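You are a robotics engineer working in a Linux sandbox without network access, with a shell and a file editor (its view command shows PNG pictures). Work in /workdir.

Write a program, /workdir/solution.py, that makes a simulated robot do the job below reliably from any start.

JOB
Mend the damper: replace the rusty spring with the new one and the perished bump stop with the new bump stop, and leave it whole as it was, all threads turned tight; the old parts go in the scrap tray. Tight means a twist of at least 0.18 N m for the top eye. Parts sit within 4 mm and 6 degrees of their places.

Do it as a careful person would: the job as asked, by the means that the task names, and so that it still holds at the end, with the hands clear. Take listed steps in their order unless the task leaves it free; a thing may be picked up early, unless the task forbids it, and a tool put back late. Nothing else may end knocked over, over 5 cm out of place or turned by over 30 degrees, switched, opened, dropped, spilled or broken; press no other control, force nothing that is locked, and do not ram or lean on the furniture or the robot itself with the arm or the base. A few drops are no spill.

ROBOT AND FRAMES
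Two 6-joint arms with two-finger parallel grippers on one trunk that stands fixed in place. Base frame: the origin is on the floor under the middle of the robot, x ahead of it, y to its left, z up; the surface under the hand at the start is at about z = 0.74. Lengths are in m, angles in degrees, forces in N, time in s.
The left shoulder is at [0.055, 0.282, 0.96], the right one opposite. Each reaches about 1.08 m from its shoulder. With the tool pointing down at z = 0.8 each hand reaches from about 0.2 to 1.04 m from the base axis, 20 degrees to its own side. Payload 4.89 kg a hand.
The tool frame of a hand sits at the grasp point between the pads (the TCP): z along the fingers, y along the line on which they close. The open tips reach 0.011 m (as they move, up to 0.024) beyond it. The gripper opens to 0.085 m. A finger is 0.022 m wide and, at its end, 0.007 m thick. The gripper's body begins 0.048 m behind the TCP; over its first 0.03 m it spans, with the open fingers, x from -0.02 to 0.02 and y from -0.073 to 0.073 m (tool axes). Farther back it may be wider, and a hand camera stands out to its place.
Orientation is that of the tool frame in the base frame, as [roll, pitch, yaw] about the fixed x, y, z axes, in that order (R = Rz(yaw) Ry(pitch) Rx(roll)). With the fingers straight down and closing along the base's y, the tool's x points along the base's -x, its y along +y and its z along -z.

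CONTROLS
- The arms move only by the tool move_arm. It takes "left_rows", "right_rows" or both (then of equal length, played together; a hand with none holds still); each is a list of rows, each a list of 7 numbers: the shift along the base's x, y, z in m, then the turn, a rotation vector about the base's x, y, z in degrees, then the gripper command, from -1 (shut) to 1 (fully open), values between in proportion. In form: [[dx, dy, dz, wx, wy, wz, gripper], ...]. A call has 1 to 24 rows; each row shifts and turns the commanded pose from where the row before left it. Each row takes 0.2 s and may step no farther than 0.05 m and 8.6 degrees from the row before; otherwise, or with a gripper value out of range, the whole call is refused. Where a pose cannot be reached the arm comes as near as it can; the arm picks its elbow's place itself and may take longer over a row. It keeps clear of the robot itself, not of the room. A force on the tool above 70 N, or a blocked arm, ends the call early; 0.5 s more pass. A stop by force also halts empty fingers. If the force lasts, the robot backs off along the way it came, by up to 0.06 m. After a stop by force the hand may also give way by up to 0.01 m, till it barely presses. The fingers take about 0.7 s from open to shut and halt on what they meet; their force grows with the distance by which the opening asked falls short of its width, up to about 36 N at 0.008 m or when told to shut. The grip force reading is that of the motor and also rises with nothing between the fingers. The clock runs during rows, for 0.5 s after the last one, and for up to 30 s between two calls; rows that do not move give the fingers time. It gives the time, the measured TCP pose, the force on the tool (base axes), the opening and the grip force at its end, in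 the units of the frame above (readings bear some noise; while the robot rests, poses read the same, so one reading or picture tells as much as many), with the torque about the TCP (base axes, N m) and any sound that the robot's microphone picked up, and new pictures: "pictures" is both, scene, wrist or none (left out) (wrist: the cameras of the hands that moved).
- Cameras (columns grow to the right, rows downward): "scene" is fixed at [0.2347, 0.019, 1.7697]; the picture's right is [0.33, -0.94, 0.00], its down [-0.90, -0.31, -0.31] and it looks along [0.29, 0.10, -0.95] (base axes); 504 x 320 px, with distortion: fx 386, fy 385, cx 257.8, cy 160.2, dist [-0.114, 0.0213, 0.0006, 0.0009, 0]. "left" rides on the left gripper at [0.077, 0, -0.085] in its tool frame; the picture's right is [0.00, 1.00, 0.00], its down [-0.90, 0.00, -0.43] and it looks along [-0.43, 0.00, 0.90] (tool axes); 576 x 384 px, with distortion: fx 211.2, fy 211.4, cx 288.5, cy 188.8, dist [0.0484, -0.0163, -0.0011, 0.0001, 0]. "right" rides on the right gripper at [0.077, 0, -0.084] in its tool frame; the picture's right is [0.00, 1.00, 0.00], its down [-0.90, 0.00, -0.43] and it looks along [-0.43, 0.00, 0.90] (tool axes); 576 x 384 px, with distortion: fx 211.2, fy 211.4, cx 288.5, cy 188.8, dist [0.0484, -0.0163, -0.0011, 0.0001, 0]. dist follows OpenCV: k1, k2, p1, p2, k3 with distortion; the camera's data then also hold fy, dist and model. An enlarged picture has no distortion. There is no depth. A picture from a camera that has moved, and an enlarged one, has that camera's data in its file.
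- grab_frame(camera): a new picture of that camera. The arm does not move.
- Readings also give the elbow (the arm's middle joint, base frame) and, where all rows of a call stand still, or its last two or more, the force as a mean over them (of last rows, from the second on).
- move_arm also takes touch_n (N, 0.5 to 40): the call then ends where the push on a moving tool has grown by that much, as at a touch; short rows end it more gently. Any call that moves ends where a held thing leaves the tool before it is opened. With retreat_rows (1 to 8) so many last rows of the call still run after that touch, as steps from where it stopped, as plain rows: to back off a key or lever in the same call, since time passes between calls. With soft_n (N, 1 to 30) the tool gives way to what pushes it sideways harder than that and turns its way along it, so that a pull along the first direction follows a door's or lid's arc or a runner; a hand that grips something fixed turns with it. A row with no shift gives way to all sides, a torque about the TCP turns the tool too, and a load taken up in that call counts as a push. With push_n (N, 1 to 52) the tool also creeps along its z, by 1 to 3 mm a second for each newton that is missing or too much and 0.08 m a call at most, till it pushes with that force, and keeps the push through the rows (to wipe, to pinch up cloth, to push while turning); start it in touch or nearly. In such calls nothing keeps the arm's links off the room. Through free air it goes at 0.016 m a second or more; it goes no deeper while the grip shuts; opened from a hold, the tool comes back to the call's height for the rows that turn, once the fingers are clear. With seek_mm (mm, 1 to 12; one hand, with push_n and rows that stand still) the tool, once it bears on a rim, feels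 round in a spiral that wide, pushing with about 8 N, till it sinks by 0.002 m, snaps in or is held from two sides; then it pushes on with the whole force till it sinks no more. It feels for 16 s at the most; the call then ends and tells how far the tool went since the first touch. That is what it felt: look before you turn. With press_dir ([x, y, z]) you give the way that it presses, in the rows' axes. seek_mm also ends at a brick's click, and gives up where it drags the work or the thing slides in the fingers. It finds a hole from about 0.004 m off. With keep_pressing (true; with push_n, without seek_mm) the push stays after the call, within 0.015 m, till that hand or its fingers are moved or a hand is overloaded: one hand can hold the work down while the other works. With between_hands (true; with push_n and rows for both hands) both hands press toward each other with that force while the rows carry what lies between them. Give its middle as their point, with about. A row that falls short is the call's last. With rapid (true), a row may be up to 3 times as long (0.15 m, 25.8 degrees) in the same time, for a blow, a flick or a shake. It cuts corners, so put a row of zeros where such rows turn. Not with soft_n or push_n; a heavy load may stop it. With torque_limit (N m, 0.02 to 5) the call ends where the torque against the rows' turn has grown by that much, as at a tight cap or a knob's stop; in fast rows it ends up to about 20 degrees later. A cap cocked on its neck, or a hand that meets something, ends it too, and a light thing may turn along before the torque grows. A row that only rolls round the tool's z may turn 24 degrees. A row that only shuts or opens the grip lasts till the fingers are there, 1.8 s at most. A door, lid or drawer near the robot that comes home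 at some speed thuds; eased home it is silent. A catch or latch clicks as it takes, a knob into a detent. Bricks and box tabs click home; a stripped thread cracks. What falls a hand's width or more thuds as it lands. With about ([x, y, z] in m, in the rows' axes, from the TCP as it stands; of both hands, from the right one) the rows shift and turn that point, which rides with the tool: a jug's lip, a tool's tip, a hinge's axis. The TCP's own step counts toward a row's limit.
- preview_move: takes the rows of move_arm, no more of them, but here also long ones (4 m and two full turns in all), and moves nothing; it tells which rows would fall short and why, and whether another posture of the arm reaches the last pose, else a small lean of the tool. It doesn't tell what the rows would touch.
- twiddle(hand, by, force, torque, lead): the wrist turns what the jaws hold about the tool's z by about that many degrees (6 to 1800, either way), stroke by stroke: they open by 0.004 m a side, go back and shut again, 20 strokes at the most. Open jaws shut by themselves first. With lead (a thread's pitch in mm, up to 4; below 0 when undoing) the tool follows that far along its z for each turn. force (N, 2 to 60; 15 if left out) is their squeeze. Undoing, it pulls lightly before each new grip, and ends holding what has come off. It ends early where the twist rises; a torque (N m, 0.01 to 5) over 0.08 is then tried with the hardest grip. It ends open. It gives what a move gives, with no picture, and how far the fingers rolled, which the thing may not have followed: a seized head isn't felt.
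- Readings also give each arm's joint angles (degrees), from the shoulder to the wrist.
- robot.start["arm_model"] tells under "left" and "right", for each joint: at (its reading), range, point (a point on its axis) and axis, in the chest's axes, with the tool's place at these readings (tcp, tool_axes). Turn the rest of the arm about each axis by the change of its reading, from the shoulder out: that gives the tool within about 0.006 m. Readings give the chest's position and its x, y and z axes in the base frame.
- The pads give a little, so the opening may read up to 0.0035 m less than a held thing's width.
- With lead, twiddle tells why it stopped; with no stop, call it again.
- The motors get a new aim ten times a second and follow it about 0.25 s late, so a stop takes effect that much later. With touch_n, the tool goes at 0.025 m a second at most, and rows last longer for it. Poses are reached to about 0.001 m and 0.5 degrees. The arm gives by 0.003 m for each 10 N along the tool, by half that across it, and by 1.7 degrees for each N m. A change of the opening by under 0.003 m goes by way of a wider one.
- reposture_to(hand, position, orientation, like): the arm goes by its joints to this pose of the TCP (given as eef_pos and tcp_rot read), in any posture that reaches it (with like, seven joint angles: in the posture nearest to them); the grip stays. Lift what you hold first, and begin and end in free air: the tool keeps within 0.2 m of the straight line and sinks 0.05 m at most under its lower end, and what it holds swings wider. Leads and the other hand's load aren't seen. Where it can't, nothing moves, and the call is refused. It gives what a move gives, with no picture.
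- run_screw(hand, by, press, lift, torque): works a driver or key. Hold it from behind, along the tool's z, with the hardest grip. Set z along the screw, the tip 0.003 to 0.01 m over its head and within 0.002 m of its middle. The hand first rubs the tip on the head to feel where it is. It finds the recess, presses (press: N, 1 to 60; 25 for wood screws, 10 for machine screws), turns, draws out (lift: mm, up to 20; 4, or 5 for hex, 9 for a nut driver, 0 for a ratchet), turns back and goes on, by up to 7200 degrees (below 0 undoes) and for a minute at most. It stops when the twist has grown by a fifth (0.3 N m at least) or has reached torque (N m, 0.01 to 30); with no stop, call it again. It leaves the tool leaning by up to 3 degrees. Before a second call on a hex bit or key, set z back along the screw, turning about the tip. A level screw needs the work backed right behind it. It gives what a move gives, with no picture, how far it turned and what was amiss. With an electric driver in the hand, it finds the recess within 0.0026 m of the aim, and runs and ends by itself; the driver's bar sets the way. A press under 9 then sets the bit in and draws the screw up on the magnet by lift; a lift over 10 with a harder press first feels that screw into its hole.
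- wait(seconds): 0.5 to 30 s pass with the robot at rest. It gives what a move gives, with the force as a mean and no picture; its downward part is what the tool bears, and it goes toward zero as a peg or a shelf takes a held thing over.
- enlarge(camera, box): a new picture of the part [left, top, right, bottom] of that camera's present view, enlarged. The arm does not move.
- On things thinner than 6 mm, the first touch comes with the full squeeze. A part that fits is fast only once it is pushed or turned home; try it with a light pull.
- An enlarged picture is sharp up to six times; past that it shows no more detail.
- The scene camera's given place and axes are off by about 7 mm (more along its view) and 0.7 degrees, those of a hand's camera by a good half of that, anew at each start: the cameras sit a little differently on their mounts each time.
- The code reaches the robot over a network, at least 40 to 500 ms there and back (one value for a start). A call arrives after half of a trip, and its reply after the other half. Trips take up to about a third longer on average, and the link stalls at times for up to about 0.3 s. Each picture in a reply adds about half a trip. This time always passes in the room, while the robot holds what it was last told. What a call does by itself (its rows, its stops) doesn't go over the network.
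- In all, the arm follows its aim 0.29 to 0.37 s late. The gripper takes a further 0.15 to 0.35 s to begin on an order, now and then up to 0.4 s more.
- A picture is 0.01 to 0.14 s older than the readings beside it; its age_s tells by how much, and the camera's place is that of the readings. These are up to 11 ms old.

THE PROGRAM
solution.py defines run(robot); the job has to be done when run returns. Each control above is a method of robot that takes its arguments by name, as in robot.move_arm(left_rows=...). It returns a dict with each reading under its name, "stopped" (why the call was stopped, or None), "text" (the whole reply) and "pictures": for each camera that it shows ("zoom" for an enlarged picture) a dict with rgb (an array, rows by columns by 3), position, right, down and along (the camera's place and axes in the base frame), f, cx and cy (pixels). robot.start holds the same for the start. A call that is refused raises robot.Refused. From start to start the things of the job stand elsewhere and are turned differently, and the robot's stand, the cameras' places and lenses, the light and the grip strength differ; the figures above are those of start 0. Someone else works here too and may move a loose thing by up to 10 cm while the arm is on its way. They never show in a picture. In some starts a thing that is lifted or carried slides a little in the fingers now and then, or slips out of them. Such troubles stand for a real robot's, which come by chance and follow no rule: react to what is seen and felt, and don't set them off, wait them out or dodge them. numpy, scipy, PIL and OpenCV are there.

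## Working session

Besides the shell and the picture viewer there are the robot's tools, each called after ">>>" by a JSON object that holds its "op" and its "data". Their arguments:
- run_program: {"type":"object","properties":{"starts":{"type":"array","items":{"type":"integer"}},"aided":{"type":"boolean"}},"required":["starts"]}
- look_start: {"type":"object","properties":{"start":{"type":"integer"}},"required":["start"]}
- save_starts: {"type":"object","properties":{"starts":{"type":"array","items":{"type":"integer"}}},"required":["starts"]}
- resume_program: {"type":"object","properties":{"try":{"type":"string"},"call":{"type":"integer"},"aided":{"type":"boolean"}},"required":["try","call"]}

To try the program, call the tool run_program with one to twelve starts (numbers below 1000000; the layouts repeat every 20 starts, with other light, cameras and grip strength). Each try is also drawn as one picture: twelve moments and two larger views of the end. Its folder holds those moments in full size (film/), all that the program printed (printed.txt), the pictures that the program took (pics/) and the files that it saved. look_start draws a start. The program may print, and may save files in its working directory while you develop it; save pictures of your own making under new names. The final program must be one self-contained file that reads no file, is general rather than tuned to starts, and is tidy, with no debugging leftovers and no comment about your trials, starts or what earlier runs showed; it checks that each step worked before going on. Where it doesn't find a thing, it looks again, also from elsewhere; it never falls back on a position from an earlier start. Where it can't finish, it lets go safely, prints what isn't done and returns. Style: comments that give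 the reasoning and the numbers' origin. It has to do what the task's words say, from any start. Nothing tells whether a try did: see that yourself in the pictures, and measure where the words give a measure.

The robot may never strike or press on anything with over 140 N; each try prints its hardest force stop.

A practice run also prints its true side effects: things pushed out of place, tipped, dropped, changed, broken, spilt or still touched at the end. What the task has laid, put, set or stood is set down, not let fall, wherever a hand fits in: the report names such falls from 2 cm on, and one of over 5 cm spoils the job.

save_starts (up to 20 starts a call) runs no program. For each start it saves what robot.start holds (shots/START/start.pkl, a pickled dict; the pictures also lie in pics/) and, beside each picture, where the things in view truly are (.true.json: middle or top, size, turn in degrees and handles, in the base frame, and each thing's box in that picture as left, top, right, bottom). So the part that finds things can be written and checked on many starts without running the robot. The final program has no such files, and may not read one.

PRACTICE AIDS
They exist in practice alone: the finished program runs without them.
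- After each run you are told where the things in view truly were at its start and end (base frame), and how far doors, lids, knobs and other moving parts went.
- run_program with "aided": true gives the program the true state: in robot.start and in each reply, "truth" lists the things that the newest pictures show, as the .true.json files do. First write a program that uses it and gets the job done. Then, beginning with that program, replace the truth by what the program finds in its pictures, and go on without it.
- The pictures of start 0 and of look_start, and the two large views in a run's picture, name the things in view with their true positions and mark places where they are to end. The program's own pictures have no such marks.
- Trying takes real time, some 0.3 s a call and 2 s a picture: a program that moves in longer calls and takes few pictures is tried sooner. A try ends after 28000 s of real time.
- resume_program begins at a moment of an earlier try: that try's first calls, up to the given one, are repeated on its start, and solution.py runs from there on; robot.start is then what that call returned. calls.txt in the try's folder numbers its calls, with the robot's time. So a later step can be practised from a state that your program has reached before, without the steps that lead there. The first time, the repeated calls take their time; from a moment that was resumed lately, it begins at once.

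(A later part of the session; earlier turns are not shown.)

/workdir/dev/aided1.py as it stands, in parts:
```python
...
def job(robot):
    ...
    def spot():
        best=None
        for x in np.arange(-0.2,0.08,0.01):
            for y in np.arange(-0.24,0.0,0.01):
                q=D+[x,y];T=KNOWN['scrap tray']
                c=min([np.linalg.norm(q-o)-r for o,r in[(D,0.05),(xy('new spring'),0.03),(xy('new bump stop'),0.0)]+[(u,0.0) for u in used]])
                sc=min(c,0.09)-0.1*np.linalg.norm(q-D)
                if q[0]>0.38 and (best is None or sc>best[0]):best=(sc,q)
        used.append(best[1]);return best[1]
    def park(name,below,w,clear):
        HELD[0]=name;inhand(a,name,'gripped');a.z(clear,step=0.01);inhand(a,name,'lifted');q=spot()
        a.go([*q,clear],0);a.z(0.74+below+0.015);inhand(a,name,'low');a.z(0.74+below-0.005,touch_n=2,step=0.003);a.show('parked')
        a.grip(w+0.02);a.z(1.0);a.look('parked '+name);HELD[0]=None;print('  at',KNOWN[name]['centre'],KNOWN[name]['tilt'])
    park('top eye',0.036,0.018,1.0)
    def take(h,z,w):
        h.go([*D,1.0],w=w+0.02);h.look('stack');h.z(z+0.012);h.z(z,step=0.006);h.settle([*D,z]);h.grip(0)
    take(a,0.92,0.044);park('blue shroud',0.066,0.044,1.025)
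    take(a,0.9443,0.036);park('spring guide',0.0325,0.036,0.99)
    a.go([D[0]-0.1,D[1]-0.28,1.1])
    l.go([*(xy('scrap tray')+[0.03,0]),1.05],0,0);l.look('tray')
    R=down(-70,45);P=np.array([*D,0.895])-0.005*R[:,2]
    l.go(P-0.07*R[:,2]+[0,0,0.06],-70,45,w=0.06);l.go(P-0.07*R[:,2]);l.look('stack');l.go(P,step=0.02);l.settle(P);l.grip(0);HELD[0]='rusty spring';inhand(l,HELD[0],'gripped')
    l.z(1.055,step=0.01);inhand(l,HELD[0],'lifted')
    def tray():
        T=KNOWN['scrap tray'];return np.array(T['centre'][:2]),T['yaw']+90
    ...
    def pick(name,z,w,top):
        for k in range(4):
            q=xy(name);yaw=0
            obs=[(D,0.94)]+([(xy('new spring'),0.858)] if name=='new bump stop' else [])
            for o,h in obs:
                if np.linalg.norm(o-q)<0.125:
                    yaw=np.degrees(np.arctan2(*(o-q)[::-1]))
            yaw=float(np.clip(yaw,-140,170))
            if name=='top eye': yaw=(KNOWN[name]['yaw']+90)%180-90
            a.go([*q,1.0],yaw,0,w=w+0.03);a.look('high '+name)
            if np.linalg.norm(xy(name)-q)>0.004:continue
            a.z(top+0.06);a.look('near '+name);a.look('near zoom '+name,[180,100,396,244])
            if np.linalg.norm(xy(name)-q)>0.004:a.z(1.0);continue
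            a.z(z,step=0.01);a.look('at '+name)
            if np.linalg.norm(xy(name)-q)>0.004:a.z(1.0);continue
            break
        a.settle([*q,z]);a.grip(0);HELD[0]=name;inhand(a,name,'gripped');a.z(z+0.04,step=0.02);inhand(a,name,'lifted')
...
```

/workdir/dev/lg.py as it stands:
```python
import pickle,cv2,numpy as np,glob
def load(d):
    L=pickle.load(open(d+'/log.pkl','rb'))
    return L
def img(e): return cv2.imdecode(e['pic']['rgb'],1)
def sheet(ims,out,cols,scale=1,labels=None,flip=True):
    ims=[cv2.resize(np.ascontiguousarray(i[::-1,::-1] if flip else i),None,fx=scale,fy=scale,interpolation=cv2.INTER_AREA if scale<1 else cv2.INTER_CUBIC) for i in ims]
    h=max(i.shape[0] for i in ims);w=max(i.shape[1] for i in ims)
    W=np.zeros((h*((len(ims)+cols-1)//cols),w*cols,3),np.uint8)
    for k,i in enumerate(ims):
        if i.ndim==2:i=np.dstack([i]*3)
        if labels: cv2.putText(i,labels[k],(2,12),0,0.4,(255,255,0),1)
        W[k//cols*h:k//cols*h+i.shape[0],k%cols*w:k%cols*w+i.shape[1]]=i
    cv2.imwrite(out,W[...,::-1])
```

View /workdir/pics/v2.png

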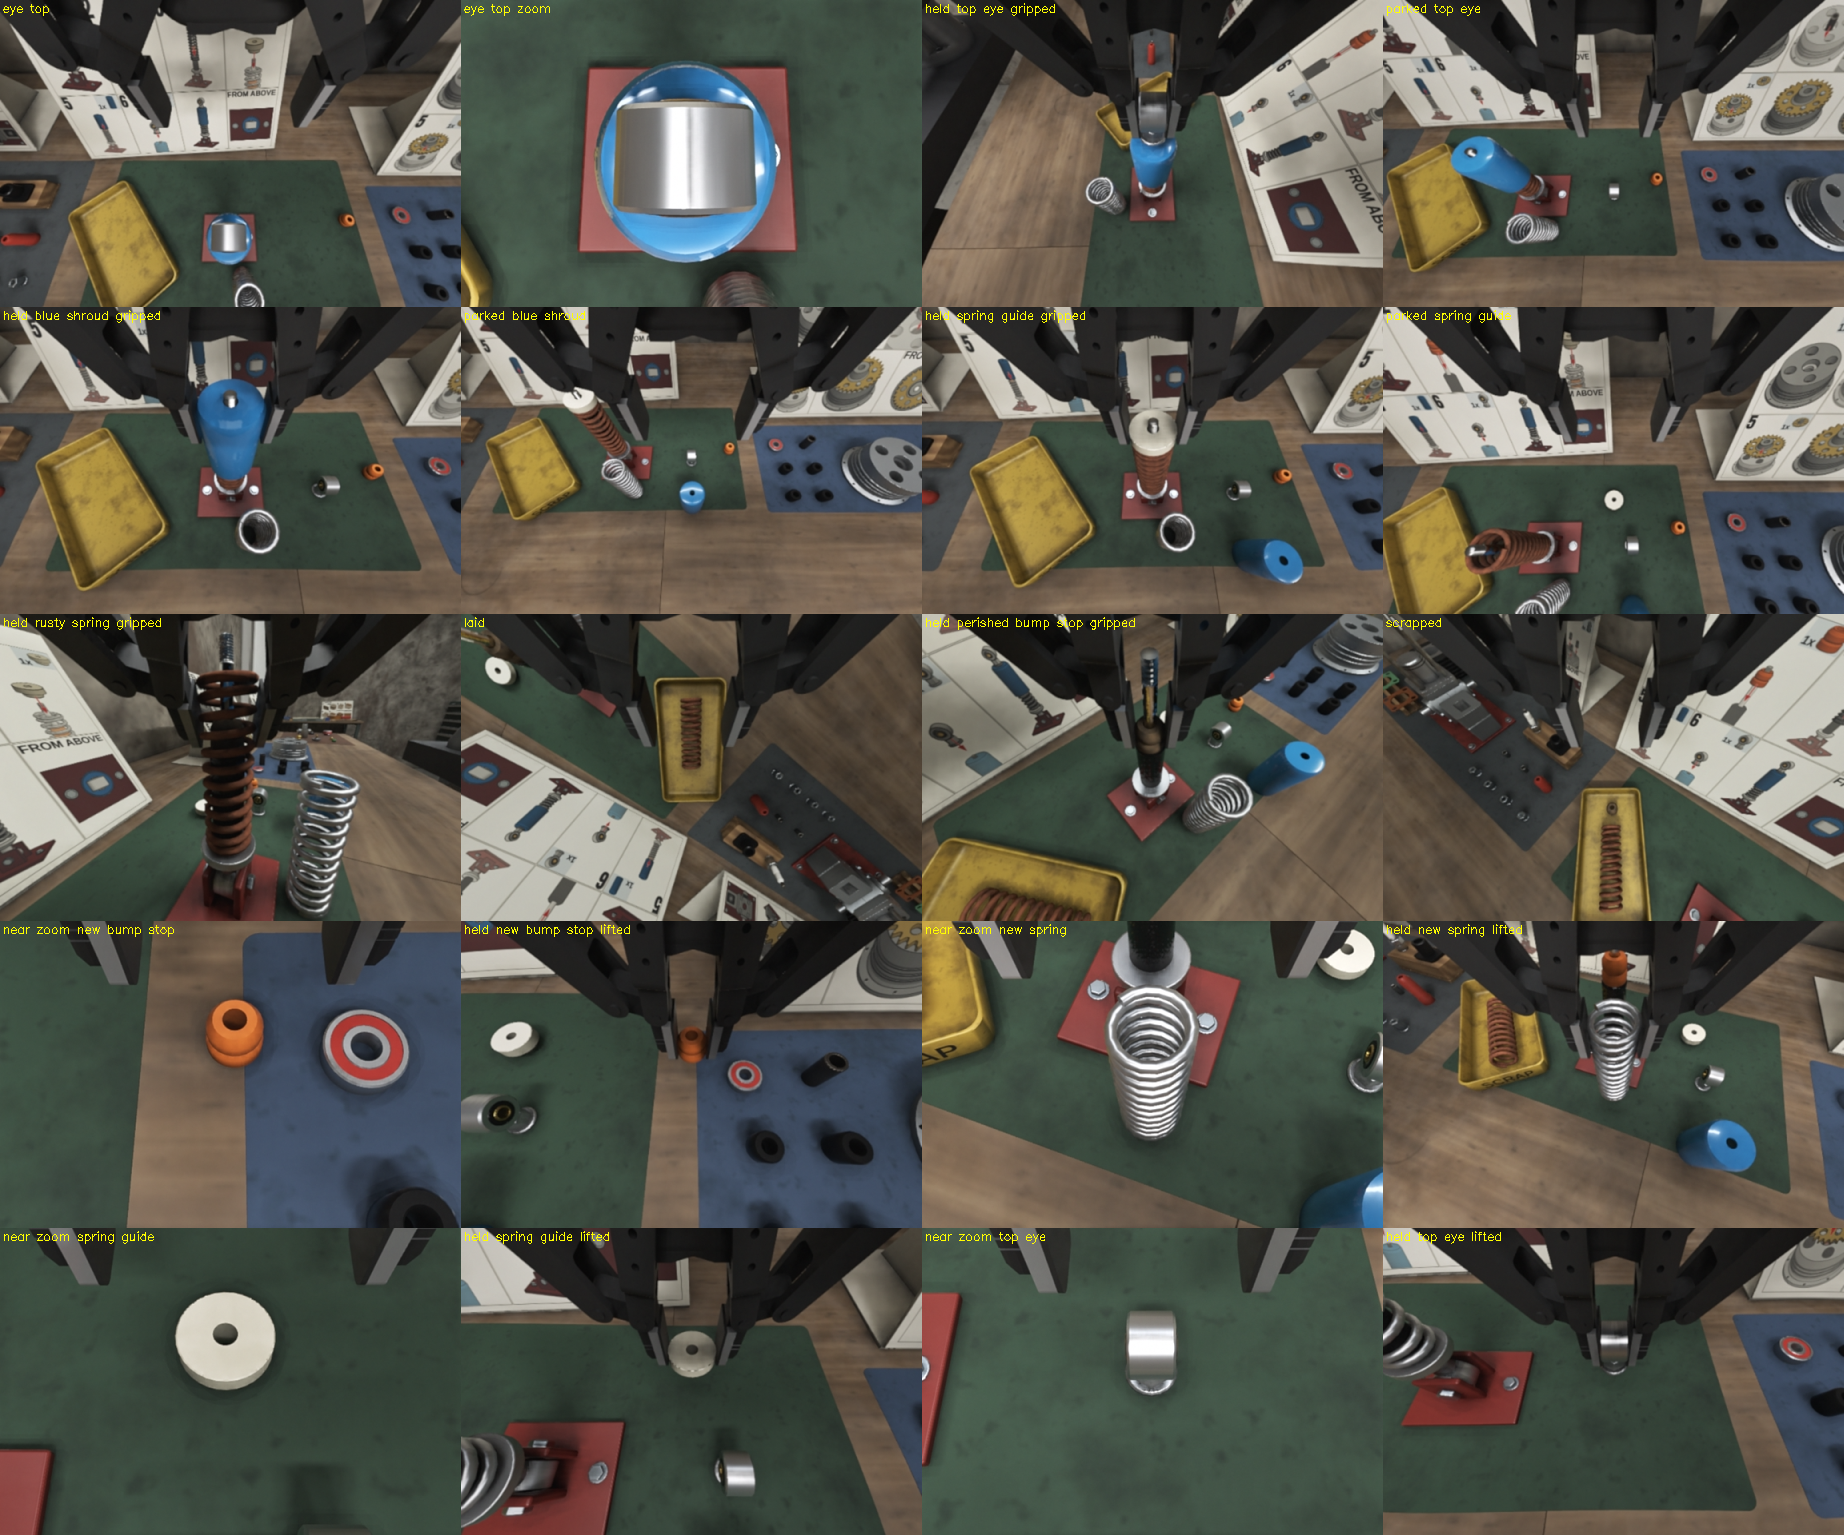

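```bash
cd /workdir && cat > dev/cal1.py <<'E'
import sys,time,glob;sys.path.insert(0,'dev')
from lg import *
from scipy.spatial.transform import Rotation as Rot
from scipy.optimize import least_squares
def norm_pts(pic,uv):
    K=np.array([[pic['f'],0,pic['cx']],[0,pic.get('fy',pic['f']),pic['cy']],[0,0,1]])
    d=pic.get('dist'); d=np.zeros(5) if d is None else np.asarray(d,float)
    return cv2.undistortPoints(np.asarray(uv,float).reshape(-1,1,2),K,d).reshape(-1,2)
def axes(pic):
    A=np.column_stack([pic['right'],pic['down'],pic['along']]);u,_,v=np.linalg.svd(A);return u@v
def calibrate(pics,ims,verbose=False):
    sift=cv2.SIFT_create(contrastThreshold=0.02,enable_precise_upscale=True)
    F=[]
    for p,im in zip(pics,ims):
        k,d=sift.detectAndCompute(cv2.cvtColor(im,cv2.COLOR_RGB2GRAY),None)
        uv=np.array([q.pt for q in k]);n=norm_pts(p,uv)
        F.append((uv,np.c_[n,np.ones(len(n))],d))
    A=np.array([axes(p) for p in pics]);C=np.array([p['position'] for p in pics])
    I,J,a,b=[],[],[],[]
    bf=cv2.BFMatcher()
    for i in range(len(pics)):
        for j in range(i):
            for m,n in bf.knnMatch(F[i][2],F[j][2],k=2):
                if m.distance<0.8*n.distance and np.linalg.norm(F[i][0][m.queryIdx]-F[j][0][m.trainIdx])>4:
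                    I.append(i);J.append(j);a.append(F[i][1][m.queryIdx]);b.append(F[j][1][m.trainIdx])
    I,J,a,b=map(np.array,(I,J,a,b))
    def res(x,sel):
        Ac=A@Rot.from_rotvec(x[:3]).as_matrix();Cc=C+A@x[3:6]
        i,j=I[sel],J[sel]
        u=np.einsum('nij,nj->ni',Ac[i],a[sel]);v=np.einsum('nij,nj->ni',Ac[j],b[sel]);t=Cc[j]-Cc[i]
        tv=np.cross(t,v);tu=np.cross(t,u)
        e=(u*tv).sum(1)
        g=np.einsum('nij,ni->nj',Ac[i],tv)[:,:2];h=np.einsum('nij,ni->nj',Ac[j],tu)[:,:2]
        return 211*e/np.sqrt((g**2).sum(1)+(h**2).sum(1))
    x=np.zeros(6);al=np.ones(len(I),bool)
    for th,fs in((10,2),(3,0.7),(1.2,0.3)):
        sel=np.abs(res(x,al))<th
        r=least_squares(lambda x:np.r_[res(x,sel),0.1*x[:3]/0.007,0.1*x[3:]/0.004],x,loss='cauchy',f_scale=fs,x_scale=[.01]*3+[.004]*3);x=r.x
    cov=np.linalg.inv(r.jac.T@r.jac)*np.median(np.abs(r.fun))**2*2.2
    return x,sel.sum(),len(I),np.median(np.abs(r.fun)),np.sqrt(np.diag(cov))
if __name__=='__main__':
  out={}
  for d in sorted(glob.glob('runs/01[345]*')):
    L=load(d)
    for h in('left','right'):
        E=[e for e in L if e['tag']=='cal' and e['hand']==h]
        t=time.time();x,n,N,med,sd=calibrate([e['pic'] for e in E],[img(e) for e in E])
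        out[d,h]=x
        print(d[5:],h[0],np.degrees(x[:3]).round(2),(x[3:]*1e3).round(1),n,N,round(med,2),np.degrees(sd[:3]).round(2),(sd[3:]*1e3).round(2),round(time.time()-t,1))
  pickle.dump(out,open('dev/cal.pkl','wb'))
E
python dev/cal1.py
```

```text
013_start1 l [ 0.29 -0.07 -0.15] [ 2.3  1.2 -3.3] 1417 2372 0.16 [0.02 0.02 0.02] [0.13 0.16 0.14] 1.1
013_start1 r [ 0.36 -0.19  0.14] [ 4.3  0.6 16.2] 1489 2448 0.16 [0.02 0.02 0.02] [0.14 0.15 0.13] 1.1
013_start2 l [-0.41  0.2  -0.06] [ 0.4 -2.2  3.1] 1325 2123 0.17 [0.02 0.01 0.02] [0.11 0.18 0.17] 1.1
013_start2 r [0.13 0.17 0.59] [-0.2 -3.3 -1.2] 957 1777 0.28 [0.06 0.04 0.06] [0.37 0.56 0.38] 1.0
013_start4 l [ 0.02  0.11 -0.18] [ 2.  -1.1  9.6] 1616 2730 0.17 [0.02 0.02 0.02] [0.16 0.17 0.13] 1.5
013_start4 r [-0.01  0.13  0.12] [-1.1  0.7 -5.2] 1255 2292 0.16 [0.02 0.02 0.02] [0.17 0.18 0.16] 1.0
013_start5 l [-0.29  0.33 -0.05] [-0.3  5.   2.7] 1426 2618 0.16 [0.02 0.02 0.02] [0.14 0.17 0.14] 1.1
013_start5 r [ 0.47  0.33 -0.22] [ 0.9  2.9 -3.5] 1326 2365 0.16 [0.02 0.02 0.02] [0.15 0.17 0.15] 0.9
014_start0 l [-0.02 -0.02  0.14] [-0.6  0.3  9.1] 1571 2613 0.18 [0.02 0.02 0.02] [0.16 0.18 0.15] 1.1
014_start0 r [ 0.18 -0.04  0.22] [1.7 1.8 0.3] 1478 2550 0.19 [0.02 0.02 0.02] [0.17 0.2  0.17] 1.3
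014_start10 l [ 0.18 -0.1  -0.31] [-2.4  1.7 -2.1] 1191 2044 0.15 [0.02 0.02 0.02] [0.15 0.16 0.15] 0.9
014_start10 r [-0.26  0.2  -0.14] [ 2.1 -0.7  3.4] 1361 2410 0.15 [0.02 0.01 0.02] [0.11 0.16 0.13] 1.2
014_start11 l [0.22 0.13 0.39] [ 0.6 -0.3 -4.6] 1067 1852 0.15 [0.02 0.02 0.02] [0.15 0.17 0.14] 1.2
014_start11 r [ 0.   -0.15  0.13] [1.5 0.2 1.4] 1023 1886 0.15 [0.02 0.02 0.02] [0.14 0.17 0.13] 1.2
014_start3 l [0.17 0.14 0.27] [2.1 0.5 4.6] 1307 2115 0.18 [0.02 0.02 0.02] [0.13 0.17 0.18] 1.1
014_start3 r [0.07 0.04 0.37] [4.2 0.8 1.6] 1390 2212 0.16 [0.02 0.02 0.02] [0.16 0.17 0.15] 1.0
014_start6 l [-0.37  0.24  0.35] [ 6.1  0.9 -1.8] 1495 2553 0.19 [0.02 0.02 0.02] [0.17 0.21 0.16] 1.3
014_start6 r [-0.38 -0.06  0.16] [3.2 1.5 1.8] 942 1760 0.17 [0.02 0.02 0.02] [0.2  0.23 0.19] 0.9
014_start7 l [-0.1  -0.04 -0.05] [4.  4.5 8. ] 950 1707 0.17 [0.02 0.02 0.02] [0.2  0.22 0.18] 1.1
014_start7 r [-0.15  0.3   0.19] [ 1.7  2.4 -3.3] 1324 2371 0.18 [0.02 0.02 0.02] [0.13 0.19 0.17] 1.3
014_start8 l [0.26 0.18 0.17] [-0.3 -0.   2.9] 1629 2602 0.17 [0.02 0.01 0.02] [0.13 0.16 0.14] 1.0
014_start8 r [ 0.46  0.2  -0.04] [  1.1  -6.2 -11.1] 1482 2659 0.16 [0.02 0.01 0.02] [0.13 0.16 0.14] 1.0
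014_start9 l [ 0.17 -0.04  0.09] [-1.5 -0.5  2.1] 963 1656 0.16 [0.02 0.02 0.02] [0.14 0.19 0.18] 0.7
014_start9 r [ 0.31 -0.18 -0.11] [ 3.4  5.6 -3.2] 991 1861 0.16 [0.02 0.02 0.02] [0.19 0.19 0.18] 0.7
015_start12 l [ 0.37 -0.2   0.21] [3.3 0.2 0.2] 1306 2423 0.15 [0.02 0.01 0.02] [0.11 0.16 0.14] 1.0
015_start12 r [-0.52  0.3   0.2 ] [ 3.5  0.8 -4.4] 805 1462 0.18 [0.03 0.02 0.03] [0.24 0.26 0.23] 0.7
015_start13 l [-0.   -0.03 -0.06] [-3.3  0.6  8.1] 1246 2194 0.17 [0.02 0.02 0.02] [0.18 0.19 0.16] 0.9
015_start13 r [-0.03 -0.03 -0.29] [-2.9  2.  -7.9] 1383 2461 0.16 [0.02 0.02 0.02] [0.14 0.17 0.15] 1.1
015_start14 l [0.08 0.06 0.29] [-2.3  2.4 -5.9] 937 1767 0.15 [0.02 0.02 0.02] [0.19 0.19 0.17] 0.8
015_start14 r [ 0.07 -0.27  0.26] [ 0.7 -2.8  1.1] 1509 2469 0.16 [0.02 0.02 0.02] [0.15 0.17 0.14] 1.0
015_start15 l [ 0.03 -0.49  0.21] [ 1.7  0.3 -8.5] 1369 2452 0.17 [0.02 0.02 0.02] [0.17 0.19 0.17] 1.0
015_start15 r [-0.42 -0.07  0.24] [-2.  -0.8 -0.5] 1253 2383 0.23 [0.03 0.02 0.03] [0.16 0.29 0.24] 0.9
015_start16 l [-0.14  0.22  0.03] [ 1.3  0.3 -2.1] 1600 2608 0.17 [0.02 0.02 0.02] [0.15 0.17 0.15] 1.2
015_start16 r [-0.07 -0.03 -0.23] [-0.2  2.5  2. ] 994 1849 0.18 [0.02 0.02 0.02] [0.14 0.21 0.2 ] 0.8
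015_start17 l [ 0.03  0.51 -0.26] [ 1.8 -0.2  1.3] 1512 2664 0.16 [0.02 0.02 0.02] [0.13 0.16 0.13] 1.2
015_start17 r [-0.34  0.37 -0.1 ] [ 2.  -2.2  6.7] 1141 2043 0.16 [0.02 0.01 0.02] [0.09 0.17 0.14] 1.0
015_start18 l [ 0.08 -0.44 -0.31] [ 0.6 -3.8  3.6] 1676 2697 0.15 [0.01 0.01 0.01] [0.12 0.13 0.12] 1.1
015_start18 r [ 0.24 -0.67  0.07] [ 3.6 -2.7 -3.4] 1383 2599 0.17 [0.02 0.01 0.02] [0.12 0.18 0.16] 0.9
015_start19 l [-0.    0.12 -0.18] [ 0.6  2.5 -1. ] 1060 1863 0.15 [0.02 0.02 0.02] [0.15 0.19 0.16] 1.1
015_start19 r [-0.08 -0.05 -0.17] [ 3.2  0.9 -2.8] 1536 2577 0.17 [0.02 0.02 0.02] [0.15 0.16 0.16] 1.2
015_start27 l [-0.11  0.06 -0.03] [ 0.5 -2.1 -0.9] 1133 2075 0.17 [0.02 0.02 0.02] [0.16 0.21 0.17] 1.0
015_start27 r [ 0.04  0.3  -0.43] [ 3.2 -1.6 -9.1] 1493 2620 0.16 [0.02 0.01 0.02] [0.13 0.16 0.14] 1.1
015_start29 l [-0.04  0.08  0.23] [ 1.7 -0.2  6.4] 1744 2800 0.16 [0.02 0.02 0.02] [0.15 0.15 0.13] 1.1
015_start29 r [-0.08 -0.46 -0.12] [-2.2  3.  -3.6] 855 1621 0.16 [0.02 0.02 0.02] [0.19 0.21 0.18] 0.6
015_start30 l [-0.34 -0.07  0.25] [ 1.9  0.  -4.4] 1475 2465 0.17 [0.02 0.01 0.02] [0.11 0.16 0.15] 1.1
015_start30 r [-0.14  0.09 -0.09] [ 2.5 -1.3 -4.5] 1309 2201 0.15 [0.02 0.01 0.01] [0.13 0.15 0.15] 0.8
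```

```bash
cd /workdir && cat > dev/v3.py <<'E'
import sys;sys.path.insert(0,'dev')
from lg import *
tag=sys.argv[1];k=int(sys.argv[2]);sc=float(sys.argv[3]);cols=int(sys.argv[4])
box=[int(a) for a in sys.argv[5:9]] or [0,0,576,384]
ims=[];lab=[]
for d in sorted(glob.glob('runs/01[345]*')):
    E=[e for e in load(d) if e['tag']==tag]
    if E: ims.append(img(E[k])[::-1,::-1][box[1]:box[3],box[0]:box[2]]);lab.append(d.split('start')[1])
sheet(ims,'pics/v3.png',cols,sc,labels=lab,flip=False)
E
python dev/v3.py 'high new bump stop' 0 0.65 5
```

```text
(no output)
```

View /workdir/pics/v3.png

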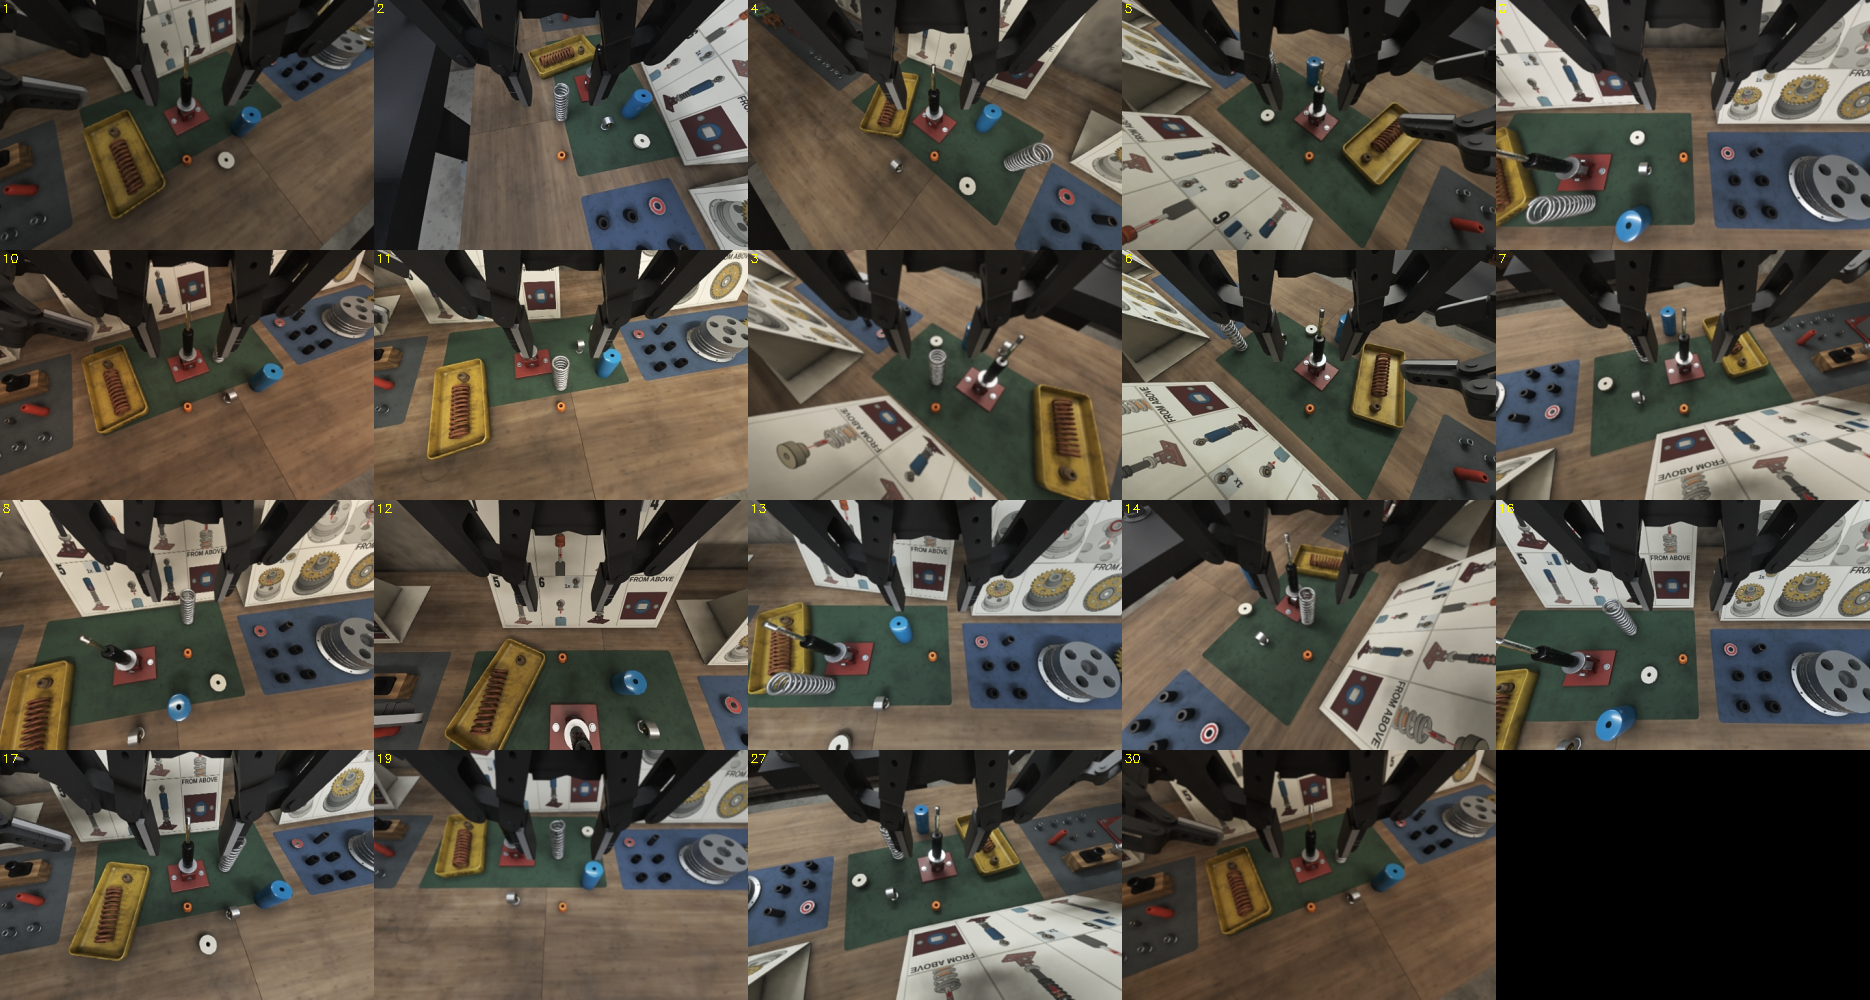

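```bash
cd /workdir && cat > dev/vis0.py <<'E'
import sys,glob,pickle;sys.path.insert(0,'dev')
from lg import *
from scipy.spatial.transform import Rotation as Rot
from cal1 import axes
CAL=pickle.load(open('dev/cal.pkl','rb'))
class View:
    def __init__(s,pic,rgb,x):
        A=axes(pic);s.A=A@Rot.from_rotvec(x[:3]).as_matrix();s.C=pic['position']+A@x[3:]
        s.K=np.array([[pic['f'],0,pic['cx']],[0,pic.get('fy',pic['f']),pic['cy']],[0,0,1]])
        s.rgb=rgb if pic.get('dist') is None else cv2.undistort(rgb,s.K,np.asarray(pic['dist']))
    def project(s,P):
        q=(np.asarray(P)-s.C)@s.A@s.K.T;return q[...,:2]/np.maximum(q[...,2:],1e-3)
    def ray(s,uv):
        uv=np.asarray(uv,float);return np.concatenate([uv,np.ones(uv.shape[:-1]+(1,))],-1)@np.linalg.inv(s.K).T@s.A.T
    def at(s,uv,z):
        d=s.ray(uv);return s.C+d*((z-s.C[2])/d[...,2:])
def view(d,e): return View(e['pic'],img(e),CAL[d,e['hand']])
def tr(e,n):
    for t in e['truth'] or []:
        if t['name']==n:return t
RUNS=sorted(glob.glob('runs/01[345]*'))
E
cat > dev/v4.py <<'E'
from vis0 import *
# overlay circles on zoomed views to get the profiles
d='runs/014_start0';L=load(d)
print({k:v for k,v in L[13]['pic'].items() if k!='rgb'})
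ims=[]
for e in L:
    if e['tag'].startswith('side'):
        v=view(d,e);im=v.rgb.copy();D=np.array([.555,.085])
        for z in np.arange(0.80,1.06,0.01):
            for x in(-.03,.03):
                u=v.project([D[0]+x,D[1],z]);cv2.circle(im,tuple((u*16).astype(int)),20,(255,0,255),-1,cv2.LINE_AA,4)
        ims.append(im)
sheet(ims,'pics/v4.png',4,0.8,labels=[e['tag'] for e in L if e['tag'].startswith('side')])
E
cd /workdir && PYTHONPATH=dev python dev/v4.py
```

```text
Traceback (most recent call last):
  File "/workdir/dev/v4.py", line 1, in <module>
    from vis0 import *
  File "/workdir/dev/vis0.py", line 2, in <module>
    from lg import *
  File "/workdir/dev/lg.py", line 1, in <module>
    import pickle,cv2,numpy as np,glob
ModuleNotFoundError: No module named 'cv2'
```

View /workdir/pics/v4.png

```text
The path /workdir/pics/v4.png does not exist. Please provide a valid path.
```

```bash
cd /workdir && echo "PYTHONPATH=$PYTHONPATH"; python dev/v4.py
```

```text
{'position': array([0.5548, 0.0834, 1.105 ]), 'right': array([ 0.    ,  1.    , -0.0011]), 'down': array([9.037e-01, 4.000e-04, 4.281e-01]), 'along': array([ 0.4281, -0.001 , -0.9037]), 'f': 852.2, 'cx': 289.8, 'cy': 590.9, 'age_s': 0.03}
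```

View /workdir/pics/v4.png

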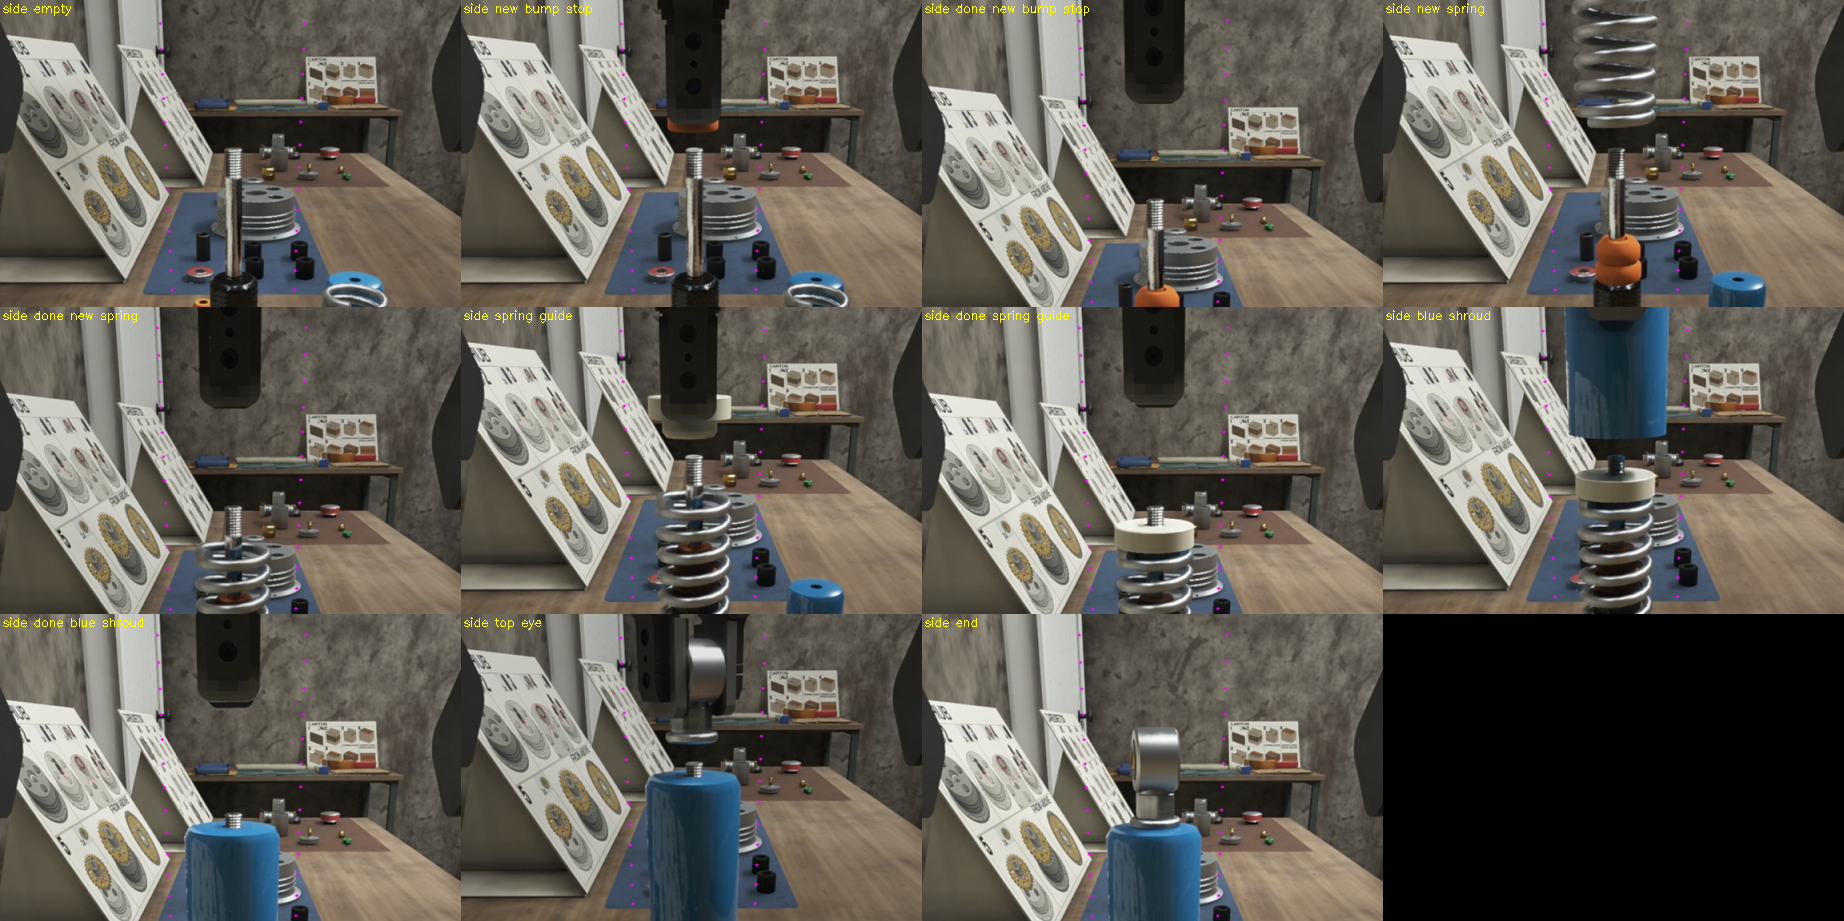

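```bash
cd /workdir && cat >> dev/vis0.py <<'E'
def lathe(prof,n=24):
    a=np.arange(n)*2*np.pi/n
    return np.array([[r*np.cos(t),r*np.sin(t),z] for z,r in prof for t in a])*1e-3
SH={'new bump stop':[lathe([(0,9.5),(3,11),(15,11),(20,8)])],
 'perished bump stop':[lathe([(0,9.5),(3,11),(15,11),(20,8)])],
 'spring guide':[lathe([(0,12.5),(8,12.5)]),lathe([(8,18),(17,18)])],
 'blue shroud':[lathe([(0,22),(72,22),(76,20.5),(77.5,17)])],
 'new spring':[lathe([(0,17.5),(118,17.5)])],
 'rusty spring':[lathe([(0,17.5),(118,17.5)])],
 'top eye':[lathe([(0,11.5),(3,11.5)]),lathe([(3,8),(17,8)]),lathe([(-9,13.5),(9,13.5)])[:,[0,2,1]]+[0,0,.0285]]}
def sil(v,pieces,R,p):
    m=np.zeros(v.rgb.shape[:2],np.uint8)
    for P in pieces:
        u=v.project(P@R.T+p)
        cv2.fillConvexPoly(m,cv2.convexHull(np.round(np.clip(u,-5000,5000)*16).astype(np.int32)),255,cv2.LINE_8,4)
    return m>0
def tpose(t):
    return Rot.from_euler('z',t['yaw'],degrees=True).as_matrix(),np.array([*t['centre'][:2],t['foot_top_z'][0]])
E
cat > dev/v5.py <<'E'
from vis0 import *
import collections
S=collections.defaultdict(list)
for d in RUNS:
    for e in load(d):
        tag=e['tag']
        for n in SH:
            if tag in('near zoom '+n,'held '+n+' lifted'):
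                t=tr(e,n)
                if not t or t['tilt']>3:continue
                v=view(d,e);m=sil(v,SH[n],*tpose(t)).astype(np.uint8)
                k=7 if 'zoom' in tag else 5
                px=v.rgb[cv2.erode(m,np.ones((k,k)))>0]
                S[n+(' held' if 'held' in tag else '')].append(px[np.random.choice(len(px),300)])
        if tag=='cal' :
            v=view(d,e);D=np.array(tr(e,'blue shroud')['centre'][:2])
            def add(n,P):
                u=v.project(P).round().astype(int);ok=(u[:,0]>0)&(u[:,0]<575)&(u[:,1]>0)&(u[:,1]<200);u=u[ok];S[n].append(v.rgb[u[:,1],u[:,0]])
            r=np.random.rand(30,2)
            add('wood',np.c_[D[0]-.16-.08*r[:,0],D[1]-.3+.6*r[:,1],np.full(30,.74)])
            add('mat',np.c_[D[0]+.08*r[:,0],D[1]-.1-.08*r[:,1],np.full(30,.74)])
            add('bluemat',np.c_[D[0]-.05+.1*r[:,0],D[1]-.3-.02*r[:,1],np.full(30,.74)])
            T=tr(e,'scrap tray')
            if T:add('tray',np.c_[T['centre'][:2]+(r-.5)*.06,np.full(30,.744)])
W=np.full((900,900,3),255,np.uint8);W2=W.copy()
cols=[(255,0,0),(0,160,0),(0,0,255),(255,128,0),(160,0,160),(0,170,170),(0,0,0),(128,128,0),(255,0,255),(128,128,128),(0,80,160),(160,80,0),(0,255,0),(80,0,0),(255,160,160),(100,100,255)]
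for (n,px),c in zip(S.items(),cols):
    px=np.concatenate(px).astype(float)
    hsv=cv2.cvtColor((px/255).astype(np.float32)[None],cv2.COLOR_RGB2HSV)[0]
    a=np.log((px[:,0]+8)/(px[:,1]+8));b=np.log((px[:,2]+8)/(px[:,1]+8));
    q=[3,20,50,80,97]
    print('%-24s'%n,'r/g',np.percentile(a,q).round(2),'b/g',np.percentile(b,q).round(2),'V',np.percentile(px.max(1),q).astype(int))
    for i in np.random.choice(len(a),1200):cv2.circle(W,(int(450+a[i]*380),int(300-b[i]*380)),1,c,-1)
    cv2.putText(W,n,(5,620+17*list(S).index(n)),0,.5,c,1)
cv2.imwrite('pics/v5.png',W[...,::-1])
E
python dev/v5.py
```

```text
wood                     r/g [0.1  0.13 0.17 0.2  0.26] b/g [-0.29 -0.25 -0.21 -0.17 -0.12] V [ 67 104 123 142 170]
mat                      r/g [-0.27 -0.25 -0.21 -0.17  0.03] b/g [-0.26 -0.23 -0.19 -0.15 -0.01] V [ 56  69  79  90 137]
bluemat                  r/g [-0.23 -0.2  -0.17 -0.14 -0.08] b/g [0.11 0.15 0.19 0.24 0.27] V [ 69  91 105 119 144]
tray                     r/g [0.12 0.14 0.17 0.2  0.26] b/g [-0.84 -0.77 -0.7  -0.63 -0.55] V [125 154 174 192 212]
top eye held             r/g [-0.09 -0.03  0.01  0.07  0.15] b/g [-0.19 -0.1  -0.05  0.01  0.06] V [ 30  51  75 114 210]
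blue shroud held         r/g [-0.85 -0.76 -0.65 -0.47 -0.25] b/g [0.15 0.26 0.31 0.36 0.41] V [ 44  79 115 158 188]
spring guide held        r/g [-0.01  0.01  0.03  0.06  0.13] b/g [-0.22 -0.16 -0.12 -0.08 -0.04] V [ 54 109 155 189 218]
rusty spring held        r/g [0.   0.11 0.35 0.43 0.5 ] b/g [-0.34 -0.27 -0.21 -0.11 -0.03] V [ 17  31  52 116 212]
perished bump stop held  r/g [0.08 0.13 0.17 0.21 0.26] b/g [-0.31 -0.26 -0.21 -0.16 -0.1 ] V [ 16  26  50  81 113]
new bump stop            r/g [0.33 0.51 0.61 0.69 0.92] b/g [-0.82 -0.69 -0.62 -0.5  -0.31] V [ 48  94 156 208 238]
new bump stop held       r/g [0.34 0.51 0.6  0.67 0.77] b/g [-0.72 -0.63 -0.53 -0.35 -0.14] V [ 19  42  80 128 184]
new spring               r/g [-0.05 -0.02  0.01  0.04  0.12] b/g [-0.15 -0.08 -0.03  0.01  0.04] V [ 51  78 109 188 255]
new spring held          r/g [-0.06 -0.02  0.01  0.05  0.15] b/g [-0.15 -0.08 -0.03  0.01  0.04] V [ 29  54  80 138 217]
spring guide             r/g [-0.01 -0.    0.02  0.04  0.12] b/g [-0.19 -0.14 -0.09 -0.04 -0.02] V [ 65 167 197 215 242]
blue shroud              r/g [-0.83 -0.7  -0.57 -0.38 -0.08] b/g [0.04 0.21 0.29 0.33 0.39] V [ 63 107 142 177 219]
top eye                  r/g [-0.07 -0.02  0.01  0.08  0.19] b/g [-0.2  -0.12 -0.04  0.    0.04] V [ 62  86 126 203 255]
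```

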